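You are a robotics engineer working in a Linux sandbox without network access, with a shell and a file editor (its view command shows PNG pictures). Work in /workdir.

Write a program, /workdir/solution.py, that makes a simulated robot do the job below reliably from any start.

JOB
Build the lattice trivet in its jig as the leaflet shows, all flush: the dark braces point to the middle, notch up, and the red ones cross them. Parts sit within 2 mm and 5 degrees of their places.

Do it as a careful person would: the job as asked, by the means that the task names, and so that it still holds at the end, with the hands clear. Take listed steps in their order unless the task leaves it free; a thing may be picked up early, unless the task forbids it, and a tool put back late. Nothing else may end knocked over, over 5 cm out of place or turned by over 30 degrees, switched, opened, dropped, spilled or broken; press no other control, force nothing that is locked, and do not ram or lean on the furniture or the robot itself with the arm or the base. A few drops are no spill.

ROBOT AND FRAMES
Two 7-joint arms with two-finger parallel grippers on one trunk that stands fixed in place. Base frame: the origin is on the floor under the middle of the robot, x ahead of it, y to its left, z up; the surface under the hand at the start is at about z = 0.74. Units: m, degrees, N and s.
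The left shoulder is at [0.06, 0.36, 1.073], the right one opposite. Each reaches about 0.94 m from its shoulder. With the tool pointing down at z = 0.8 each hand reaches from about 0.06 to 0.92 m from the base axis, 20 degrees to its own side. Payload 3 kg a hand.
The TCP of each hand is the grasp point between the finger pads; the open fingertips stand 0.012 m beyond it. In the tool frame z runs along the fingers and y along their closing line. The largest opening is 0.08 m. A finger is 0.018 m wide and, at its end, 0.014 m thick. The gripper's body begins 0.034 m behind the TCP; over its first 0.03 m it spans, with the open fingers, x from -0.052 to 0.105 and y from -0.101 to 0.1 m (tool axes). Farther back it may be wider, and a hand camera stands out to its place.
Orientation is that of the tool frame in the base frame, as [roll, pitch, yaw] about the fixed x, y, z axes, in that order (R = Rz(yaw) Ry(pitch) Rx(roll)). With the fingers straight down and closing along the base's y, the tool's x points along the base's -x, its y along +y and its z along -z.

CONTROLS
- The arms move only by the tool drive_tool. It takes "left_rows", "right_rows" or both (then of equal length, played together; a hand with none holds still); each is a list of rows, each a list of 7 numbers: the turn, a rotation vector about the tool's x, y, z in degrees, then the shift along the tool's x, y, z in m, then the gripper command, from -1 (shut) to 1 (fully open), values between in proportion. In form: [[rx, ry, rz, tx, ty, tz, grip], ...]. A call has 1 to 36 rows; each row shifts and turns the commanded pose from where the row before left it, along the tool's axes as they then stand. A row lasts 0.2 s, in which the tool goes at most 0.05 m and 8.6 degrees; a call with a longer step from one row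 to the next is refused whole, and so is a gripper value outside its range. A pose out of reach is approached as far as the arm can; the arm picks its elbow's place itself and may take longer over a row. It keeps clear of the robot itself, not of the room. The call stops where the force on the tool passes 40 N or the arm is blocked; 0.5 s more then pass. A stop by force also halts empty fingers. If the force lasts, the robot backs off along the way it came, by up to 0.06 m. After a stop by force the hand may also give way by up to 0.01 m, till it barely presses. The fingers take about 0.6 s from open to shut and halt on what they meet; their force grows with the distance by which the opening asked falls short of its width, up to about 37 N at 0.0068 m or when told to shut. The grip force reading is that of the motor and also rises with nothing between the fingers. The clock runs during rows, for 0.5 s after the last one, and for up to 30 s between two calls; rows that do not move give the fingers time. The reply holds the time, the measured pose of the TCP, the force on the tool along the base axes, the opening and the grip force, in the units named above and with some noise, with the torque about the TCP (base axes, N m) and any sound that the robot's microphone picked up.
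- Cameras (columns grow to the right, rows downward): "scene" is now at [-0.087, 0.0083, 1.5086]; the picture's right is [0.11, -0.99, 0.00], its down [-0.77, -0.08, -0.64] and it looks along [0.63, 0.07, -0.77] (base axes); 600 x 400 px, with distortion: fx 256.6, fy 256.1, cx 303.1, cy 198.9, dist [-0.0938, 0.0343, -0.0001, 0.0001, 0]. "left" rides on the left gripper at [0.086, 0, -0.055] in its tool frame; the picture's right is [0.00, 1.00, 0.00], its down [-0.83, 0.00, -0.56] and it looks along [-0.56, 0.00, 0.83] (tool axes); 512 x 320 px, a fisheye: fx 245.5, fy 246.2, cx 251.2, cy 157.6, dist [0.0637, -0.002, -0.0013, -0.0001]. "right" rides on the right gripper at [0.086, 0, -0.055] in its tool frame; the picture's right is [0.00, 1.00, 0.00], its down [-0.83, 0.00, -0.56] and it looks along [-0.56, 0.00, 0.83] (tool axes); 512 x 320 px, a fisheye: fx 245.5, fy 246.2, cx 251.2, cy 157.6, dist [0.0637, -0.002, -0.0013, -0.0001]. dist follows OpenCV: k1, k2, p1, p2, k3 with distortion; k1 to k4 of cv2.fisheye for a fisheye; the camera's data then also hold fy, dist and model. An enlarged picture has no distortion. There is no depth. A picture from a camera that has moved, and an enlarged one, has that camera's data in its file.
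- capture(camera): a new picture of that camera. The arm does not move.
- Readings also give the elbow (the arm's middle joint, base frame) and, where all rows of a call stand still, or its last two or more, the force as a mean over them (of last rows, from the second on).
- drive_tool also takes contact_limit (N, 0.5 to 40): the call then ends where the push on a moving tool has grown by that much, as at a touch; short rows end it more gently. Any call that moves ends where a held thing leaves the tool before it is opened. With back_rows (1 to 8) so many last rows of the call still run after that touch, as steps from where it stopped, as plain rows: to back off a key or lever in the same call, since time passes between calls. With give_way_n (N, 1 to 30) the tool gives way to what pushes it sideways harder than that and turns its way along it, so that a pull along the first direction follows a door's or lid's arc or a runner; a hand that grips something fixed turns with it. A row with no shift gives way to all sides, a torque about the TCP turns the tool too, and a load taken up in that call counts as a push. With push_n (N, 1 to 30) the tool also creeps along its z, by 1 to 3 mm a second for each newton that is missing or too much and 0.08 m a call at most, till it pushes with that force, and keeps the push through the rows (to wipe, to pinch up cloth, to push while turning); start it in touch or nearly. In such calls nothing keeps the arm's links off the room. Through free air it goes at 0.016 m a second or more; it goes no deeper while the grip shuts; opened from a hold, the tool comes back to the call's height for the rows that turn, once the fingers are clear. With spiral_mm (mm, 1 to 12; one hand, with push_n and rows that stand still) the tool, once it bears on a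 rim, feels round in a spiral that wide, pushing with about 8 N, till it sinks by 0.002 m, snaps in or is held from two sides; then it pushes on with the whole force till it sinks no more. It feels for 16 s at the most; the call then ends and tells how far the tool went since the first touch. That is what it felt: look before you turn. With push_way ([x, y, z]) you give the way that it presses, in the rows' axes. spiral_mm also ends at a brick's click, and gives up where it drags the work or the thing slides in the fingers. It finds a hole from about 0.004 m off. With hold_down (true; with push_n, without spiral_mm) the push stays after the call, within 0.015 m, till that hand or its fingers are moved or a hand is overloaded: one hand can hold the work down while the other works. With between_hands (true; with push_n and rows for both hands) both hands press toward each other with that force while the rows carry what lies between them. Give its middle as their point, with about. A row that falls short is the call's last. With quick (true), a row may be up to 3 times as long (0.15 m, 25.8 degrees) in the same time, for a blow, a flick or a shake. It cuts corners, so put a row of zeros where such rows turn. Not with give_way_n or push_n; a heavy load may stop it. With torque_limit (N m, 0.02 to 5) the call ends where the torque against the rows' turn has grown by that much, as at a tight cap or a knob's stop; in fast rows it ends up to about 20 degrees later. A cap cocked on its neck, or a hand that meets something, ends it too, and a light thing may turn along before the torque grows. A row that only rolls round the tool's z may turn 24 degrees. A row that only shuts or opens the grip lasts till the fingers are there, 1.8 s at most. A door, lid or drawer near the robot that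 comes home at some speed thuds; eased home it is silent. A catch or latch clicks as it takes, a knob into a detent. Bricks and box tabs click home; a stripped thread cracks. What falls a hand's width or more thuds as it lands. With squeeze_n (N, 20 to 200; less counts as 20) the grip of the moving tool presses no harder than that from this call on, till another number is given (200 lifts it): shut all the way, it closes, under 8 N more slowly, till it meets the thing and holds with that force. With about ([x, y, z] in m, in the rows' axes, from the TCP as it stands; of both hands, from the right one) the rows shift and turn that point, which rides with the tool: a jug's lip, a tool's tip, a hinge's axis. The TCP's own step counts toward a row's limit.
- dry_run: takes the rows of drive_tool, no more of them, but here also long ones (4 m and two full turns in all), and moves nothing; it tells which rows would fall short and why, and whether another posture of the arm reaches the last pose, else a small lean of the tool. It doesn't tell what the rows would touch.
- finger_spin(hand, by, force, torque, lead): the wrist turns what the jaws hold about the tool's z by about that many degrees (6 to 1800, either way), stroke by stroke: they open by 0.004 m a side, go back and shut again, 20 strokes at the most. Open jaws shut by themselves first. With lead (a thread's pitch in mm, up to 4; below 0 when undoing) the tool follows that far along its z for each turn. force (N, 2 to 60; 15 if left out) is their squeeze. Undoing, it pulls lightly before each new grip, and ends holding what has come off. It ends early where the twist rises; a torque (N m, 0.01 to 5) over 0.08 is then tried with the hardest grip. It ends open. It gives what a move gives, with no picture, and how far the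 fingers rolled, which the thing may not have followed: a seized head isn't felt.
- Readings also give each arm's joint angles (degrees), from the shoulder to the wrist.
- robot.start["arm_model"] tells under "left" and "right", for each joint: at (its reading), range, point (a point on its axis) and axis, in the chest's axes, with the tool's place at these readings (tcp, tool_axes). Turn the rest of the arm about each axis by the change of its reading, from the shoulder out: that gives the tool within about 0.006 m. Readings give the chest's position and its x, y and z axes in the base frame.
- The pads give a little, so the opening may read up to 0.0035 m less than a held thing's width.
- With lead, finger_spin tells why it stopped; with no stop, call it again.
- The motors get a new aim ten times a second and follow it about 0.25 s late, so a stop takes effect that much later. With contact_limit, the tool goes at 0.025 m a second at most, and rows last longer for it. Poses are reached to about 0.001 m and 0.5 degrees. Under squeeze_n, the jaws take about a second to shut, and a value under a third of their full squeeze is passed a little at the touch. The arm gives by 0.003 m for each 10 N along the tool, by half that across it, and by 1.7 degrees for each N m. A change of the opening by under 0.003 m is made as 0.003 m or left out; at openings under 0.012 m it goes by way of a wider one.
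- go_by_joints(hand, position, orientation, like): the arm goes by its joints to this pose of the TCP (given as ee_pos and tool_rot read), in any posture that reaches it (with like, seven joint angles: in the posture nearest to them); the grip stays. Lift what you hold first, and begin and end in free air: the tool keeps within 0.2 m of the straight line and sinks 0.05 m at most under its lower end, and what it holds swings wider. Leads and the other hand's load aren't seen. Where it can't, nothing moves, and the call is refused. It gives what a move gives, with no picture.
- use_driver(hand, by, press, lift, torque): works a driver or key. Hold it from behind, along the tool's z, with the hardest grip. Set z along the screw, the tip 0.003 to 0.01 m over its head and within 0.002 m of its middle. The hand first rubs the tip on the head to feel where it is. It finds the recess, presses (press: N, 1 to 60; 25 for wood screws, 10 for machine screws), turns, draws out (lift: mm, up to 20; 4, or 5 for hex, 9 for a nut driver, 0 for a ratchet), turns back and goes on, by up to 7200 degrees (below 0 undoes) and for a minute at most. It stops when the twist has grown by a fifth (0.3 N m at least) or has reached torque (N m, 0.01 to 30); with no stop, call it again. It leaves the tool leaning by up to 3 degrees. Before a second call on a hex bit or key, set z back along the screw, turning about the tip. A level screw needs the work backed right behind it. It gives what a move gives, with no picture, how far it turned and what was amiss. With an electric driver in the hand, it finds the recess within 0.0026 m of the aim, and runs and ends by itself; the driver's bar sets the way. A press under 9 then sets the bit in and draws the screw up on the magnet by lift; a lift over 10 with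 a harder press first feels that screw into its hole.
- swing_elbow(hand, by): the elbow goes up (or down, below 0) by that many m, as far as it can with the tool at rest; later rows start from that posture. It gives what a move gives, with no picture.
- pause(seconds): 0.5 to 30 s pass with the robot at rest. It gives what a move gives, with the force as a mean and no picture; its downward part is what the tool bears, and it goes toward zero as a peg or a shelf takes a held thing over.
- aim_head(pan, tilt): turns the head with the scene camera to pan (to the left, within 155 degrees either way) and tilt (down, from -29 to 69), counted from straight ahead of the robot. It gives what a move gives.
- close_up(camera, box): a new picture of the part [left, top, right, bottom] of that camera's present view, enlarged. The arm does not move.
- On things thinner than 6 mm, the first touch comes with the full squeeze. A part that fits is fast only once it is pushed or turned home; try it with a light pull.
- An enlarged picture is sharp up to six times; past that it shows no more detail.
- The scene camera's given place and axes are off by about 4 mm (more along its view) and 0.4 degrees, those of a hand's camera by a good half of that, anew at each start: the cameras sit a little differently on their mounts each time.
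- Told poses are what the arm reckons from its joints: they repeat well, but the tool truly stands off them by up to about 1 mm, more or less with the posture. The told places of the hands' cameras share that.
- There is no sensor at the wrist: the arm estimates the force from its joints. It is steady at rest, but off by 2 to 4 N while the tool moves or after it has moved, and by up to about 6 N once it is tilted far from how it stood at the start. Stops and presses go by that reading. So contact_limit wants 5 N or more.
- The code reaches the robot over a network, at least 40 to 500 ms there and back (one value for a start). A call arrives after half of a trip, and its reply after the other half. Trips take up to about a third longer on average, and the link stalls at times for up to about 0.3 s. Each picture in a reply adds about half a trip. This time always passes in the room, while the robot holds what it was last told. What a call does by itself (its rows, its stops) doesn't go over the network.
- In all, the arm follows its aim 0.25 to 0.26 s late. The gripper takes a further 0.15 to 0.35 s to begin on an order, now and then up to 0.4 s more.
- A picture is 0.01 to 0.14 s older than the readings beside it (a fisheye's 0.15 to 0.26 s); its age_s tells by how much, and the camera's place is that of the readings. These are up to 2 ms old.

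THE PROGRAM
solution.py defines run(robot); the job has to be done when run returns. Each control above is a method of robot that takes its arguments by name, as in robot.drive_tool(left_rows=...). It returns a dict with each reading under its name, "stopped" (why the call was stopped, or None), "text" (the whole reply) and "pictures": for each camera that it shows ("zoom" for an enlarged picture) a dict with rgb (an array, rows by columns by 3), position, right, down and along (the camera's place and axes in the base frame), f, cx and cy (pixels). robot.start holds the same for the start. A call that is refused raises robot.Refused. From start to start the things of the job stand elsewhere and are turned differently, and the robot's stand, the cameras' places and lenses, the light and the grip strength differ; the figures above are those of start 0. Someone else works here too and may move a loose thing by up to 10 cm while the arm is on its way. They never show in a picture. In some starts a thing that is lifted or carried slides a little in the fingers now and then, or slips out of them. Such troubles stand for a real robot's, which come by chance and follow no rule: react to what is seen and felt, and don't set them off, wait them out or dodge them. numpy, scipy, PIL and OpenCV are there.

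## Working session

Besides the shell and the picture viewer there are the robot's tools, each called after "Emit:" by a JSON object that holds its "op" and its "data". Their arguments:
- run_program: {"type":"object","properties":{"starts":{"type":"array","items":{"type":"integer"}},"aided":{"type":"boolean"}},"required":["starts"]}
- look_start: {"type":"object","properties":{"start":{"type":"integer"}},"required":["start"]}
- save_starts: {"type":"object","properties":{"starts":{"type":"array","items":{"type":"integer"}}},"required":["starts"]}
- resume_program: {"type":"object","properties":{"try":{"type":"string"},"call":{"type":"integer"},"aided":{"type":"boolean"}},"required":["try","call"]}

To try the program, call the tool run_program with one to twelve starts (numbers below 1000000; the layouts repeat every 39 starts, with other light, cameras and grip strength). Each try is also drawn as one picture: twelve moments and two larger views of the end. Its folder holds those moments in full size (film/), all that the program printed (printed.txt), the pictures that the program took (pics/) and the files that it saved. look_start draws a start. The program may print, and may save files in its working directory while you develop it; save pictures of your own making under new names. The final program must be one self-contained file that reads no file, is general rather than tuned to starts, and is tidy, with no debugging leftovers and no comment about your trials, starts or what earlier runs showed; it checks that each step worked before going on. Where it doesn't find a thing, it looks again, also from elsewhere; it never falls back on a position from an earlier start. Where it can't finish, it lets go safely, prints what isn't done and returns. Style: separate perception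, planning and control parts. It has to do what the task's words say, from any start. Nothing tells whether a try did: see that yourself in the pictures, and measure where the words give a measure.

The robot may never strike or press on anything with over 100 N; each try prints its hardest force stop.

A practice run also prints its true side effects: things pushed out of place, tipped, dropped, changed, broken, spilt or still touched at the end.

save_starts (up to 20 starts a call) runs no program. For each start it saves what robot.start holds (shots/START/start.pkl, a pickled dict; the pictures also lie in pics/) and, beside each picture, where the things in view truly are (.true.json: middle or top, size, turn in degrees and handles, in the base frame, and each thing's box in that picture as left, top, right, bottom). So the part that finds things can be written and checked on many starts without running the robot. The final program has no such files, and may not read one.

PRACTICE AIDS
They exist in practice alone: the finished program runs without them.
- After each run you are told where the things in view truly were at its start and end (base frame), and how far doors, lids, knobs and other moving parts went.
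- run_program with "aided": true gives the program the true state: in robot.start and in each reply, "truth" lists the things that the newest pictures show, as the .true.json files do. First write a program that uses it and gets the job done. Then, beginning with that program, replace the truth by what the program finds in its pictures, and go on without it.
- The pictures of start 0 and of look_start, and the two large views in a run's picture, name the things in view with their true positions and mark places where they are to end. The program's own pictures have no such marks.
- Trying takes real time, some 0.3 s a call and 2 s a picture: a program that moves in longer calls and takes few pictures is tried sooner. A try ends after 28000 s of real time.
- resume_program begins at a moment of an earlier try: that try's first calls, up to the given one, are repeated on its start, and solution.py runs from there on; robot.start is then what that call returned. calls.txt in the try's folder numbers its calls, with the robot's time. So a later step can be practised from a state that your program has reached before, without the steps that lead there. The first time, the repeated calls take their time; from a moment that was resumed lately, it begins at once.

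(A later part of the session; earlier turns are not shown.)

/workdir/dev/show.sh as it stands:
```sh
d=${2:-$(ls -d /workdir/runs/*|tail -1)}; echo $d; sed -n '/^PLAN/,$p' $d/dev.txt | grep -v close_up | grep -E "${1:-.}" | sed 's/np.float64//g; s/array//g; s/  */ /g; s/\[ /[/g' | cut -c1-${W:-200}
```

```bash
cd /workdir; W=190 bash dev/show.sh '.' | head -130
```

```text
/workdir/runs/016_start18
PLAN lower bar 1 right 0.27 [449.31 -184.96] pick [180, 0, -90] put [717.82 85.42] [-180, 0, -90] 24
 #34 t=83.2 l n=28 [280.2 659.9 998.8] [-179.8, -0.2, -150.1] F [-0.2, 0.5, -1.0] w 0.0 
 #35 t=88.7 r n=24 [449.2 -246.4 809.7] [-179.9, 0.0, -89.8] F [1.1, -0.4, -0.1] w 0.024 
 SETTLE [-0.11 0.03 0.43 0. 0. 0.12] 0 0.9 [1.52 1.2 -0.07 -0.08]
 #37 t=90.7 r n=3 [449.6 -247.3 775.8] [180.0, 0.0, -89.9] F [0.2, -0.4, 0.7] w 0.024 
 #38 t=92.1 r n=3 [448.9 -247.3 776. ] [180.0, 0.0, -89.9] F [0.3, -0.2, 0.4] w 0.024 
 #39 t=93.4 r n=3 [448.8 -246.9 775.4] [180.0, 0.0, -89.9] F [0.7, 0.2, 0.3] w 0.024 
 #40 t=94.8 r n=3 [449.7 -246.8 776.2] [180.0, 0.0, -89.9] F [0.7, 0.2, 0.2] w 0.024 
 #41 t=96.1 r n=3 [449.3 -247.7 775.5] [180.0, 0.0, -89.9] F [0.8, 0.6, 0.1] w 0.024 
 #42 t=97.4 r n=3 [449. -246.7 775.9] [180.0, -0.1, -89.9] F [0.4, 0.8, 0.6] w 0.024 
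 #43 t=99.1 r n=5 [449.4 -247.1 761. ] [-179.9, 0.0, -89.9] F [-0.1, 0.5, 1.3] w 0.024 
 #44 t=100.5 r n=1 [449.3 -247.1 761. ] [180.0, 0.0, -89.9] F [0.0, 0.5, 1.4] w 0.007 
 #45 t=101.9 r n=3 [449.5 -247. 811.4] [180.0, -0.1, -89.9] F [0.3, 0.0, -0.1] w 0.0 stopped in row 3 (right hand): the held thing left the tool; the commanded pose is now the
SETBACK a bar is not in the right hand
 #46 t=103.0 r n=2 [449.5 -247. 811.3] [180.0, 0.0, -89.9] F [0.0, 0.2, -0.1] w 0.0 
 #47 t=104.2 l n=2 [280.2 659.7 998.8] [-179.8, -0.2, -150.1] F [-0.7, 0.9, -0.4] w 0.0 
 #48 t=109.8 r n=24 [282.7 -660.5 999.9] [180.0, 0.3, 150.3] F [1.2, 1.1, 0.6] w 0.0 
 #49 t=110.7 r n=1 [280.2 -660.7 1000.5] [180.0, 0.2, 150.4] F [1.3, 0.3, 0.4] w 0.0 
 #50 aim_head 
 #51 capture 
SURVEY leaflet [162.17 24.63 2.92] 16 [('r', 180, [557, 461], 3), ('r', 180, [588, 428], -2), ('r', 180, [680, 469], 1), ('r', 180, [798, 442], -21), ('b', 180, [590, 382], 8), ('b', 180, [6
PLAN lower bar 1 right 0.27 [450.57 -188.87] pick [180, 0, -89] put [717.82 85.42] [-180, 0, -90] 24
 #58 t=126.8 r n=25 [448.9 -250. 810.5] [179.9, 0.2, -88.6] F [0.5, -0.7, 0.8] w 0.024 
 #59 t=127.8 r n=1 [451.9 -251.1 809.3] [179.9, 0.2, -88.6] F [-0.4, 0.3, 1.1] w 0.024 
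 SETTLE [0.04 -0.04 0.1 0. 0. 0.08] 0 0.91 [1.55 1.21 -0.1 -0.16]
 #61 t=129.8 r n=3 [451.9 -250.6 776.2] [-179.8, -0.1, -88.5] F [0.3, -0.2, 1.3] w 0.024 
 #62 t=131.1 r n=3 [451.6 -251.2 775.9] [-179.7, -0.1, -88.5] F [0.0, 1.1, 1.1] w 0.024 
 #63 t=132.4 r n=3 [452.1 -251.1 776. ] [179.8, -0.1, -88.9] F [-0.6, -0.2, 0.7] w 0.024 
 #64 t=133.8 r n=3 [452.1 -250.9 776.1] [179.8, 0.0, -88.9] F [-0.4, 0.0, 1.1] w 0.024 
 #65 t=135.2 r n=3 [452.1 -250.8 776.1] [180.0, 0.0, -88.4] F [0.2, -0.3, 1.2] w 0.024 
 #66 t=136.5 r n=3 [452.4 -251.2 776. ] [180.0, 0.0, -88.9] F [-0.1, 0.4, 0.6] w 0.024 
 #67 t=138.4 r n=6 [452.7 -251.1 761.3] [-179.9, 0.0, -88.9] F [0.4, 0.4, 1.4] w 0.024 
 #68 t=140.0 r n=1 [452.7 -251.2 761.1] [180.0, 0.0, -88.9] F [0.4, 0.3, 1.6] w 0.007 
 #69 t=141.4 r n=3 [451.7 -251.2 812.3] [180.0, 0.0, -88.9] F [0.1, 0.3, 0.0] w 0.007 
 #70 t=145.1 r n=15 [715.1 25.1 812.1] [-180.0, -0.2, -89.6] F [-0.3, 0.2, -0.3] w 0.007 
 #71 t=146.1 r n=1 [718.9 23.3 812.3] [179.9, -0.2, -89.6] F [-0.5, 0.7, 0.0] w 0.007 
 SIGHT h [-0.18 0.25 0.07 0.05 0.05 -0.14] arm [-0.25 -0.31 0.05 -0. ] part-goal [-0.25 0.54 39.15 -0.02 -0.26 0.47] sup 0.94 0.93 lat [0. 0. 0.]
 #73 t=148.2 r n=3 [717.6 22.5 782.7] [-179.9, 0.0, -90.1] F [0.8, -0.5, -0.8] w 0.007 
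 #74 t=149.6 r n=3 [718.1 23. 782.6] [-179.8, 0.0, -90.1] F [0.8, -0.2, -0.2] w 0.007 
 #75 t=150.9 r n=3 [717.4 23.6 783.4] [-179.9, 0.0, -90.1] F [0.6, 0.5, -0.4] w 0.007 
 #76 t=152.3 r n=3 [717.9 23.3 782.9] [-179.8, 0.0, -90.1] F [0.1, 0.4, 0.6] w 0.007 
 #77 t=153.7 r n=3 [717.7 23. 782.9] [-179.8, 0.0, -90.1] F [0.2, -0.3, 0.6] w 0.007 
 SIGHT h [0.25 0.23 -0.29 0.04 0.23 -0.09] arm [-0.26 -0.36 0.14 -0.01] part-goal [0.46 0.06 10.06 0.2 -0.22 -0.08] sup 0.85 0.91 lat [0. 0. 0.]
 #79 t=155.9 r n=3 [717.9 23.1 782.9] [-179.9, 0.4, -90.1] F [-0.5, -1.3, 0.8] w 0.007 
 #80 t=157.2 r n=3 [717.3 23.3 783.2] [-179.8, 0.4, -90.1] F [-0.8, 0.0, 0.5] w 0.007 
 #81 t=158.6 r n=3 [718.8 23.3 783.4] [-179.8, 0.4, -90.1] F [-0.8, 0.3, 0.0] w 0.007 
 #82 t=159.9 r n=3 [717.7 23.1 783.1] [-179.9, 0.4, -90.1] F [0.5, -0.3, 0.3] w 0.007 
 #83 t=161.3 r n=3 [717. 24.2 783.3] [-179.8, 0.4, -90.0] F [-0.6, -0.2, 0.0] w 0.007 
 #84 t=162.7 r n=3 [717.5 22.7 783. ] [-179.8, 0.4, -90.1] F [-0.1, -0.1, 0.0] w 0.007 
 LINED 0 [0.71 0.27 -0.4 0.2 -0.19 0.08]
 #85 t=164.8 r n=5 [718.3 23.2 773.1] [-179.8, 0.2, -90.0] F [0.3, 1.2, 1.4] w 0.007 stopped in row 5 (right hand): the force on the tool changed by as much as was asked; the 
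 SIGHT h [0.24 0.22 -0.35 0.15 0.29 -0.08] arm [-0.34 -0.45 0.14 0.04] part-goal [0.16 0.75 0.37 0.37 -0.17 -0.04] sup 0.82 0.92 lat [0. 0. 0.]
 HEIGHTS [0.04 0.71]
 HEIGHTS [0.04 0.71]
 HEIGHTS [0.04 0.71]
 #87 t=166.9 r n=3 [718.4 23.3 773. ] [-179.8, 0.2, -90.0] F [-5.0, -2.0, 12.1] w 0.007 
 RELEASE
 #88 t=169.5 r n=1 [718.3 23.3 773.1] [-179.8, 0.2, -90.0] F [0.3, 0.8, 1.3] w 0.014 
 #89 t=170.8 r n=3 [718.1 23.1 801.1] [-179.8, 0.2, -90.0] F [0.4, 0.5, 0.3] w 0.014 
 #90 t=178.8 r n=36 [301.4 -662. 995.5] [-179.8, 0.0, 153.3] F [0.7, 0.6, -0.1] w 0.014 
 #91 t=180.5 r n=5 [284.9 -662.6 999.8] [-179.8, 0.0, 150.6] F [0.4, -0.2, 0.4] w 0.014 
 #92 t=181.5 r n=1 [279.6 -660.1 1000.9] [-179.8, 0.0, 150.6] F [0.5, -0.3, 0.0] w 0.014 
 #93 t=188.8 l n=33 [717.2 146. 801.5] [-179.7, 0.4, 90.1] F [0.5, -0.3, 1.1] w 0.0 
 #94 t=191.9 l n=10 [717.5 146. 781. ] [-179.7, 0.4, 90.1] F [1.0, 0.5, 0.1] w 0.0 stopped in row 10 (left hand): the force on the tool changed by as much as was asked; the 
 PRESSED -0.25 left 4.0
 #95 t=193.1 l n=2 [717.2 146.4 800.7] [-179.7, 0.4, 90.1] F [-0.1, 0.0, 0.2] w 0.0 
PLAN lower bar 2 right 0.29 [518.27 -188.83] pick [180, 0, -88] put [655.82 85.34] [-180, 0, -90] 24
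 #96 t=200.5 l n=33 [280.7 661.4 998. ] [-179.8, -0.1, -150.1] F [0.3, 0.2, 0.0] w 0.0 
 #97 t=201.6 l n=1 [279.7 660. 999.1] [-179.9, -0.1, -150.1] F [0.0, 0.3, 0.1] w 0.0 
 #98 t=207.3 r n=25 [515.9 -249.2 809. ] [179.9, -0.2, -87.1] F [0.9, -0.2, 0.4] w 0.024 
 #99 t=208.3 r n=1 [520.6 -250.2 808.7] [179.9, -0.2, -87.1] F [-0.3, 0.3, 1.2] w 0.024 
 SETTLE [0.01 -0.3 0.31 0. 0. 0.1 ] 0 0.88 [1.47 1.19 -0.12 -0.17]
 #101 t=210.3 r n=3 [521.2 -251.3 776.7] [179.8, 0.0, -87.3] F [-0.3, 0.4, 1.0] w 0.024 
 #102 t=211.6 r n=3 [520.9 -250.6 776.2] [179.8, 0.0, -87.3] F [-0.5, 0.0, 1.6] w 0.024 
 #103 t=213.0 r n=3 [521.2 -250.5 776.5] [179.9, 0.0, -87.8] F [0.1, -0.2, 1.0] w 0.024 
 #104 t=214.3 r n=3 [520. -250.9 776.5] [179.9, 0.1, -87.2] F [0.6, -0.3, 0.7] w 0.024 
 #105 t=215.6 r n=3 [520.5 -250.8 776.6] [-180.0, 0.1, -87.6] F [0.7, -0.1, 0.3] w 0.024 
 #106 t=217.0 r n=3 [520.5 -250.9 776.4] [-180.0, 0.0, -87.3] F [1.3, 1.0, 0.4] w 0.024 
 #107 t=219.0 r n=6 [520.9 -251. 760.7] [-180.0, 0.0, -87.3] F [0.0, -0.5, 1.5] w 0.024 
 #108 t=220.3 r n=1 [520.9 -251. 760.8] [-180.0, 0.1, -87.3] F [0.0, -0.6, 1.6] w 0.007 
 #109 t=221.7 r n=3 [520.5 -250.4 811.3] [-180.0, 0.0, -87.3] F [-0.3, -0.1, -1.2] w 0.007 
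 #110 t=225.1 r n=13 [653.5 24.7 810.1] [179.9, -0.1, -89.2] F [-0.9, -0.6, -0.2] w 0.007 
 #111 t=226.0 r n=1 [655.7 23.3 811.8] [179.9, -0.1, -89.2] F [-0.6, 0.4, -0.9] w 0.007 
 SIGHT h [-0.08 0.25 -0.11 0.1 -0.02 0.04] arm [-0.32 -0.35 -0.21 0.02] part-goal [-0.34 -0.83 39.24 -0.06 -0.12 0.66] sup 0.93 0.92 lat [0. 0. 0.]
 #113 t=228.3 r n=3 [655.8 23.1 783.1] [179.9, 0.0, -90.1] F [0.0, 0.8, 0.7] w 0.007 
 #114 t=229.7 r n=3 [655.6 23.1 782.8] [179.8, 0.0, -89.8] F [0.1, 0.3, 0.2] w 0.007 
 SIGHT h [0.22 0.24 -0.38 0.11 0.13 -0.02] arm [0.01 -0.6 0.05 -0.06] part-goal [0.51 -0.18 10.2 -0.12 -0.17 0.2 ] sup 0.81 0.92 lat [0. 0. 0.]
 #116 t=232.0 r n=3 [655.8 23.5 782.7] [179.9, 0.0, -89.9] F [-0.5, 1.3, 0.6] w 0.007 
 #117 t=233.4 r n=3 [655.6 23.5 782.9] [179.9, 0.0, -89.9] F [-0.6, 0.5, 0.4] w 0.007 
 LINED 0 [0.07 -0.06 -0.48 -0.02 0.17 -0.1 ]
 #118 t=235.2 r n=5 [655.6 23.5 774.4] [179.9, 0.3, -89.9] F [0.3, 0.3, 1.0] w 0.007 stopped in row 5 (right hand): the force on the tool changed by as much as was asked; the 
 SIGHT h [0.61 0.24 -0.61 0.35 -1.24 -0.06] arm [-0.37 -0.43 0.06 0.02] part-goal [-0.24 -0.13 3.9 0.23 1.57 0.06] sup 0.89 0.92 lat [0. 0. 0.]
 HEIGHTS [6.95 0.84]
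 #120 t=243.8 r n=35 [656.3 23.6 774.2] [-180.0, 0.2, -89.8] F [0.8, 0.1, 5.1] w 0.007 
 WIGGLED (1, 0.7, 7)
 SIGHT h [0.6 0.23 -0.58 0.2 -1.44 0.03] arm [-0.14 -0.41 -0.12 -0.01] part-goal [-0.12 0.5 3.87 0.14 1.58 0.1 ] sup 0.84 0.92 lat [0. 0. 0.]
 HEIGHTS [6.96 0.78]
 #122 t=252.5 r n=35 [656.7 23.7 772.6] [179.7, 0.0, -89.9] F [-4.3, -0.9, 5.1] w 0.007 
 WIGGLED (1.6, 1.1199999999999999, 7)
 SIGHT h [0.53 0.24 -0.66 0.25 0.11 -0.01] arm [-0.05 -0.24 -0. 0.02] part-goal [0.16 0.79 0.31 -0.01 -0.19 0.01] sup 0.85 0.91 lat [0. 0. 0.]
 HEIGHTS [-0.06 0.68]
 #124 t=255.0 r n=3 [656.7 23.7 772.6] [179.7, -0.1, -90.0] F [-1.8, 0.4, 1.1] w 0.007 stopped in row 3 (right hand): the force on the tool changed by as much as was asked; the 
 RELEASE
 #125 t=256.3 r n=1 [656.6 23.7 772. ] [179.7, -0.1, -90.0] F [-0.1, 0.7, 0.5] w 0.014 
 #126 t=257.4 r n=2 [656.7 23.5 800.7] [179.7, 0.0, -90.0] F [0.1, -0.4, 0.9] w 0.014 
 #127 t=259.4 r n=6 [654.3 146.6 800.6] [-179.9, -0.1, -89.6] F [0.5, -0.2, 0.5] w 0.0 
 #128 t=262.5 r n=10 [655.2 147.2 781.4] [-179.9, -0.1, -89.6] F [0.9, 0.0, 0.8] w 0.0 stopped in row 10 (right hand): the force on the tool changed by as much as was asked; the
 PRESSED 0.15 right 0.2
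 #129 t=263.6 r n=2 [654.6 146.6 801.3] [-179.9, -0.1, -89.6] F [0.6, -0.1, -0.2] w 0.0 
PLAN lower bar 3 right 0.32 [597.52 -206.64] pick [180, 0, -77] put [593.82 85.25] [-180, 0, -90] 24
 #130 t=267.8 r n=17 [613.9 -267.9 810.5] [179.8, -0.1, -77.1] F [0.1, 1.2, -0.5] w 0.024 
 #131 t=268.8 r n=1 [611.7 -266.9 809.3] [179.8, -0.1, -77.0] F [0.5, 1.3, -0.2] w 0.024 
 SETTLE [-0.13 -0.52 0.31 0. 0. 0.05] 0 0.92 [1.56 1.23 -0.1 -0.13]
 #133 t=270.7 r n=3 [610.5 -267. 775.8] [-180.0, -0.3, -77.2] F [0.0, 0.8, 1.4] w 0.024 
 #134 t=272.1 r n=3 [610.5 -266.9 776.3] [-179.9, -0.1, -77.2] F [0.2, 1.0, 0.6] w 0.024 
 #135 t=274.1 r n=6 [610.5 -267.6 760.5] [-179.9, -0.1, -77.2] F [-1.0, 0.5, 1.1] w 0.024 
 #136 t=275.6 r n=1 [610.6 -267.6 760.5] [179.6, 0.1, -77.2] F [-0.8, 0.6, 1.1] w 0.0072 
 #137 t=277.0 r n=3 [610.3 -267.8 811.9] [179.6, 0.0, -77.2] F [-0.7, 0.3, -1.2] w 0.0072 
 #138 t=280.1 r n=12 [591.6 22.5 810.6] [179.9, 0.0, -89.2] F [0.3, -1.4, -1.1] w 0.0072 
 #139 t=281.1 r n=1 [593.8 23.1 812.5] [-180.0, 0.0, -89.2] F [0.0, 0.2, -1.4] w 0.0072 
 SIGHT h [-0.54 0.29 -0.88 0.35 0.03 0.08] arm [-0.14 -0.63 -0.01 -0.03] part-goal [-0.54 -0.47 40.69 0.15 0.05 0.68] sup 0.92 0.94 lat [0. 0. 0.]
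 #141 t=283.5 r n=3 [593.4 22.3 781. ] [179.8, -0.2, -90.2] F [0.1, 0.4, 0.3] w 0.0072 
 #142 t=284.8 r n=3 [593.7 22.5 781.2] [179.9, -0.1, -89.7] F [-0.6, 0.6, 0.2] w 0.0072 
 #143 t=286.2 r n=3 [593.8 22.6 781.3] [-180.0, -0.1, -89.8] F [0.4, -0.3, 0.6] w 0.0072 
 SIGHT h [0.02 0.29 -1.29 0.63 0.23 -0.01] arm [-0.15 -0.64 -0.07 -0.02] part-goal [0.58 0.16 9.6 0.39 -0.28 0.16] sup 0.81 0.89 lat [0. 0. 0.]
 #145 t=288.6 r n=3 [593.4 22.6 782.2] [-180.0, 0.0, -90.0] F [-0.2, 0.6, 0.2] w 0.0072 
 #146 t=289.9 r n=3 [593.7 23.4 781.9] [-180.0, 0.0, -90.0] F [0.2, 0.7, -0.2] w 0.0072 
 #147 t=291.4 r n=3 [593.9 23.2 781.8] [-180.0, 0.0, -90.0] F [0.2, 1.0, 0.8] w 0.0072 
 #148 t=292.7 r n=3 [593.4 23. 781.5] [-180.0, 0.0, -90.0] F [0.7, -0.3, 0.7] w 0.0072 
```

View /workdir/runs/016_start18/film.png

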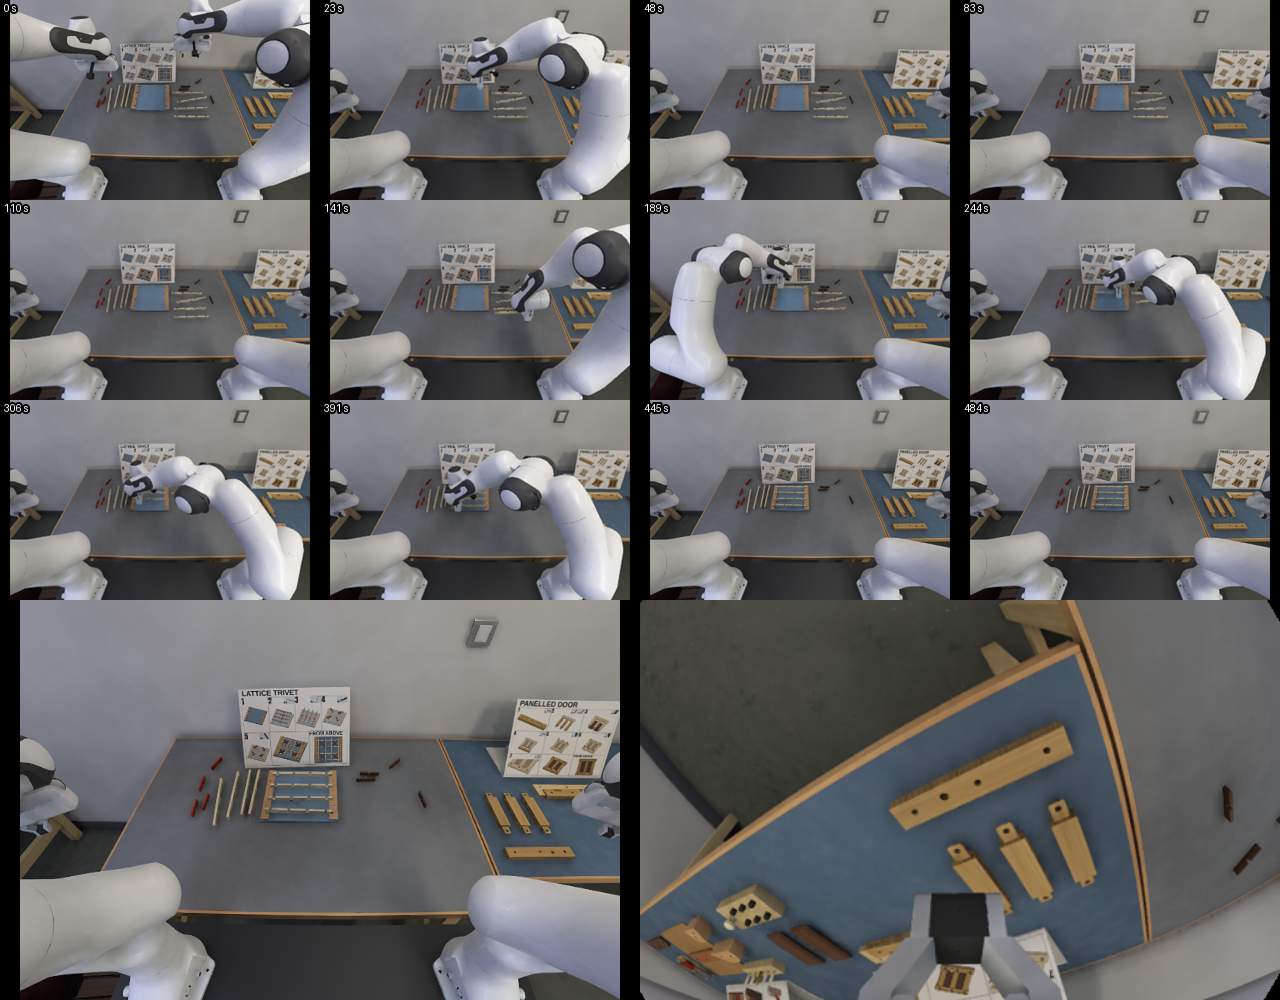

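```bash
cd /workdir; W=170 bash dev/show.sh '.' | sed -n '131,215p'
```

```text
 LINED 0 [0.12 0.14 -0.1 0.39 0.18 0.04]
 #149 t=294.7 r n=5 [593.7 23.1 772.2] [180.0, 0.2, -90.1] F [-0.3, 0.4, 2.2] w 0.0072 stopped in row 5 (right hand): the force on the tool changed by as much as was aske
 SIGHT h [-0.01 0.27 -1.37 0.76 0.21 -0.02] arm [-0.05 -0.56 0.17 -0.07] part-goal [0.1 0.31 0.64 0.58 -0.01 -0.09] sup 0.85 0.92 lat [0. 0. 0.]
 HEIGHTS [0.61 0.66]
 HEIGHTS [0.61 0.66]
 HEIGHTS [0.61 0.66]
 #151 t=297.0 r n=3 [593.8 23.2 772. ] [-179.9, 0.1, -90.1] F [-3.7, -2.6, 14.0] w 0.0072 
 RELEASE
 #152 t=299.1 r n=1 [593.7 23. 772.1] [180.0, 0.1, -90.1] F [0.4, 0.2, 1.7] w 0.0144 
 #153 t=300.4 r n=3 [593.3 23. 801.1] [180.0, 0.1, -90.1] F [-0.2, 0.3, -1.1] w 0.0144 
 #154 t=302.4 r n=6 [591.5 147.9 800.3] [179.8, -0.1, -89.3] F [1.0, -0.4, -1.0] w 0.0 
 #155 t=303.4 r n=1 [594. 147.6 801.4] [179.8, 0.0, -89.3] F [0.4, 0.1, -1.1] w 0.0 
 #156 t=306.4 r n=10 [594.9 147. 781.3] [179.8, 0.0, -89.3] F [-0.3, 1.0, 0.4] w 0.0 stopped in row 10 (right hand): the force on the tool changed by as much as was asked
 PRESSED 0.05 right 0.0
 #157 t=307.5 r n=2 [593.9 147.7 800.5] [179.8, 0.0, -89.3] F [0.2, -0.2, 0.1] w 0.0 
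PLAN lower bar 4 right 0.35 [665.18 -181.85] pick [-180, 0, -90] put [531.82 85.17] [-180, 0, -90] 24
 #158 t=311.5 r n=16 [668.5 -243.1 810.3] [179.8, 0.1, -89.7] F [0.4, 1.6, 0.0] w 0.024 
 #159 t=312.5 r n=1 [665. -243.4 810.3] [179.9, 0.1, -89.7] F [1.1, 0.9, -0.9] w 0.024 
 SETTLE [-0.19 0.08 0.31 0. 0. -0. ] 0 0.88 [1.49 1.19 -0.01 -0.01]
 #161 t=314.5 r n=3 [664.4 -244.6 776. ] [179.6, 0.0, -90.2] F [0.3, 1.0, 0.8] w 0.024 
 #162 t=315.8 r n=3 [664.9 -243.5 776.5] [179.6, 0.0, -90.2] F [-0.2, -0.2, -0.1] w 0.024 
 #163 t=317.2 r n=3 [664.8 -244.7 775.8] [179.6, 0.0, -90.2] F [0.1, 0.3, 0.4] w 0.024 
 #164 t=318.5 r n=3 [664.9 -243.6 776.1] [179.6, 0.0, -90.2] F [-0.3, -0.2, 1.5] w 0.024 
 #165 t=319.8 r n=3 [665. -244.5 775.8] [179.6, 0.0, -90.2] F [-0.1, 0.2, 1.1] w 0.024 
 #166 t=321.2 r n=3 [664.8 -243.3 775.7] [179.6, 0.0, -90.2] F [-0.1, 0.2, 1.3] w 0.024 
 #167 t=322.9 r n=5 [665.2 -243.6 761.5] [179.6, 0.0, -90.2] F [0.0, 0.9, 1.1] w 0.024 
 #168 t=324.3 r n=1 [665.2 -243.6 761.6] [179.6, 0.0, -90.2] F [0.0, 0.8, 1.1] w 0.007 
 #169 t=325.7 r n=3 [664.8 -243.1 812.6] [179.6, 0.0, -90.2] F [-0.4, -0.3, -0.6] w 0.007 
 #170 t=328.8 r n=12 [529.4 22.6 812.5] [179.8, -0.1, -89.2] F [-0.2, -0.6, -0.3] w 0.007 
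 #171 t=329.8 r n=1 [531.6 23.9 812.7] [179.8, -0.1, -89.3] F [-1.6, -0.1, -0.4] w 0.007 
 SIGHT h [0.38 0.27 0.49 0.37 -0.04 -0.03] arm [0.05 -0.4 -0.2 -0.08] part-goal [0.28 0.96 39.55 0.01 0.1 0.73] sup 0.93 0.94 lat [0. 0. 0.]
 #173 t=332.1 r n=3 [532.2 23.5 783.2] [179.7, -0.3, -90.2] F [0.0, -0.5, 0.7] w 0.007 
 #174 t=333.5 r n=3 [531.2 24.1 783.5] [179.7, 0.3, -90.1] F [0.1, -0.5, 0.1] w 0.007 
 #175 t=334.8 r n=3 [532.4 23. 783.1] [179.8, -0.2, -90.1] F [0.5, -0.2, 0.5] w 0.007 
 #176 t=336.2 r n=3 [531.6 23.9 783.3] [179.8, -0.2, -90.1] F [0.3, 0.2, 0.5] w 0.007 
 #177 t=337.5 r n=3 [532. 23.5 783.7] [179.8, -0.2, -90.1] F [-1.2, 0.7, -0.1] w 0.007 
 SIGHT h [0.87 0.25 0.08 0.22 0.18 -0.06] arm [-0.05 -0.19 -0.01 -0. ] part-goal [-0.57 -0.13 10.48 0.13 0.37 -0.11] sup 0.84 0.91 lat [0. 0. 0.]
 #179 t=340.0 r n=3 [532.4 24.2 783.2] [179.8, 0.0, -90.2] F [-0.5, 0.2, 1.6] w 0.007 
 #180 t=341.4 r n=3 [532.1 23.9 783.3] [179.8, 0.3, -89.7] F [-0.3, 1.4, 1.2] w 0.007 
 #181 t=342.7 r n=3 [532. 23.8 783.2] [179.8, 0.3, -90.2] F [-0.1, 1.4, 0.5] w 0.007 
 #182 t=344.1 r n=3 [531.9 23.7 783.5] [179.8, 0.2, -89.8] F [-0.5, 1.3, 0.8] w 0.007 
 #183 t=345.5 r n=3 [532. 24. 783.4] [179.9, 0.2, -89.7] F [0.0, -0.4, 0.5] w 0.007 
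 #184 t=346.8 r n=3 [532. 24. 783.4] [179.9, 0.2, -90.2] F [0.1, 0.5, 0.6] w 0.007 
 LINED 0 [-0.01 -0.04 -0.57 -0.03 -0.03 0.21]
 #185 t=348.6 r n=5 [531.8 24.8 775.1] [179.9, 0.7, -90.3] F [1.2, 0.1, 2.0] w 0.007 stopped in row 5 (right hand): the force on the tool changed by as much as was asked;
 SIGHT h [1.12 0.26 -0.11 0.49 -0.87 -0.03] arm [0.25 -0.12 -0.26 -0.07] part-goal [0.54 -0.12 4.25 -0.27 -1.43 -0.28] sup 0.84 0.93 lat [0. 0. 0.]
 HEIGHTS [1.46 7.05]
 #187 t=357.5 r n=35 [532.4 24.5 774.7] [179.8, 0.3, -90.2] F [-1.0, -0.3, 6.7] w 0.007 
 WIGGLED (1, 0.7, 7)
 SIGHT h [1.02 0.25 -0.05 0.4 -1.3 -0.24] arm [0.05 -0.35 -0.26 -0.09] part-goal [0.57 -0.55 3.95 0.01 -1.55 0.05] sup 0.87 0.93 lat [0. 0. 0.]
 HEIGHTS [0.91 6.99]
 #189 t=366.2 r n=35 [532.4 25.2 774.6] [179.8, 0.2, -90.1] F [-0.7, 1.0, 4.9] w 0.007 
 WIGGLED (1.6, 1.1199999999999999, 7)
 SIGHT h [1.07 0.25 -0.17 0.49 -1.41 -0.14] arm [0.16 -0.35 -0.2 -0.09] part-goal [1.11 -0.56 3.94 -0.06 -1.59 0.05] sup 0.86 0.93 lat [0. 0. 0.]
 HEIGHTS [0.84 7.05]
 #191 t=368.6 r n=3 [532.6 25.2 774.7] [179.7, 0.2, -90.3] F [0.8, 0.9, 1.4] w 0.007 stopped in row 3 (right hand): the force on the tool changed by as much as was asked;
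 RELEASE
 #192 t=370.0 r n=1 [532.7 24.1 773.8] [179.7, 0.2, -90.3] F [0.3, 1.0, 1.0] w 0.014 
 #193 t=371.1 r n=2 [532.4 23.9 800.8] [179.7, 0.2, -90.3] F [-0.9, 0.4, 0.3] w 0.014 
 #194 t=373.1 r n=6 [530.7 145.4 800.5] [179.8, 0.1, -89.6] F [0.1, 0.3, -0.8] w 0.0 
 #195 t=375.6 r n=10 [531.7 145. 787.4] [179.8, 0.1, -89.6] F [-0.4, 0.5, 0.8] w 0.0 stopped in row 9 (right hand): the force on the tool changed by as much as was asked;
 #196 t=383.4 r n=35 [532.6 146.2 787. ] [-179.8, 0.5, -89.6] F [-1.7, -2.3, 13.6] w 0.0 
 WIGGLED (1.5, 0, 15)
 #197 t=391.1 r n=35 [532.9 147.1 787. ] [-179.6, 0.4, -89.6] F [1.3, 1.1, 12.3] w 0.0 
 WIGGLED (2.5, 0, 15)
 PRESSED 5.75 right 0.0
 #198 t=392.3 r n=2 [530.6 145. 793.2] [179.8, -0.1, -89.6] F [-0.1, 1.0, -1.4] w 0.0 
 #199 t=393.2 r n=1 [532.4 146.9 801.6] [179.8, -0.1, -89.6] F [-0.6, 0.6, -0.7] w 0.0 
SETBACK lower bar 4 is not flush
 #200 t=394.4 r n=2 [532.4 147. 801.8] [179.9, -0.1, -89.6] F [-0.5, 0.7, -0.9] w 0.0 
 #201 t=395.6 l n=2 [279.7 660.1 999.2] [-179.8, -0.1, -150.1] F [0.3, -0.7, -0.4] w 0.0 
 #202 t=403.5 r n=36 [333.1 -650.7 989.6] [-179.7, 0.0, 158.0] F [1.5, 0.6, -0.1] w 0.0 
 #203 t=405.9 r n=8 [287.2 -662.3 1002.5] [-179.7, 0.2, 150.7] F [0.6, 1.0, -0.8] w 0.0 
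 #204 t=406.8 r n=1 [280.1 -659.5 999.8] [-179.7, 0.2, 150.7] F [1.0, 0.3, -0.5] w 0.0 
 #205 aim_head 
 #206 capture 
SURVEY leaflet [162.22 24.54 2.87] 12 [('r', 180, [558, 461], 3), ('r', 180, [680, 469], 1), ('r', 180, [588, 428], -2), ('r', 180, [798, 442], -21), ('b', 180, [590, 382
SETBACK no part for lower bar 4 can be taken
 #213 t=417.8 r n=2 [279.6 -659.8 1000.3] [-179.7, 0.2, 150.7] F [1.1, 0.3, -0.6] w 0.0 
 #214 t=418.9 l n=2 [279.8 660.1 999.3] [-179.8, -0.1, -150.1] F [0.2, 0.0, -0.2] w 0.0 
 #215 aim_head 
 #216 capture 
SURVEY leaflet [162.21 24.54 2.88] 12 [('r', 180, [558, 461], 3), ('r', 180, [680, 469], 1), ('r', 180, [588, 428], -2), ('r', 180, [798, 442], -21), ('b', 180, [590, 382
SETBACK no part for lower bar 4 can be taken
 #223 t=430.0 r n=2 [279.6 -659.8 1000.3] [-179.7, 0.2, 150.7] F [1.0, 0.3, -0.7] w 0.0 
```

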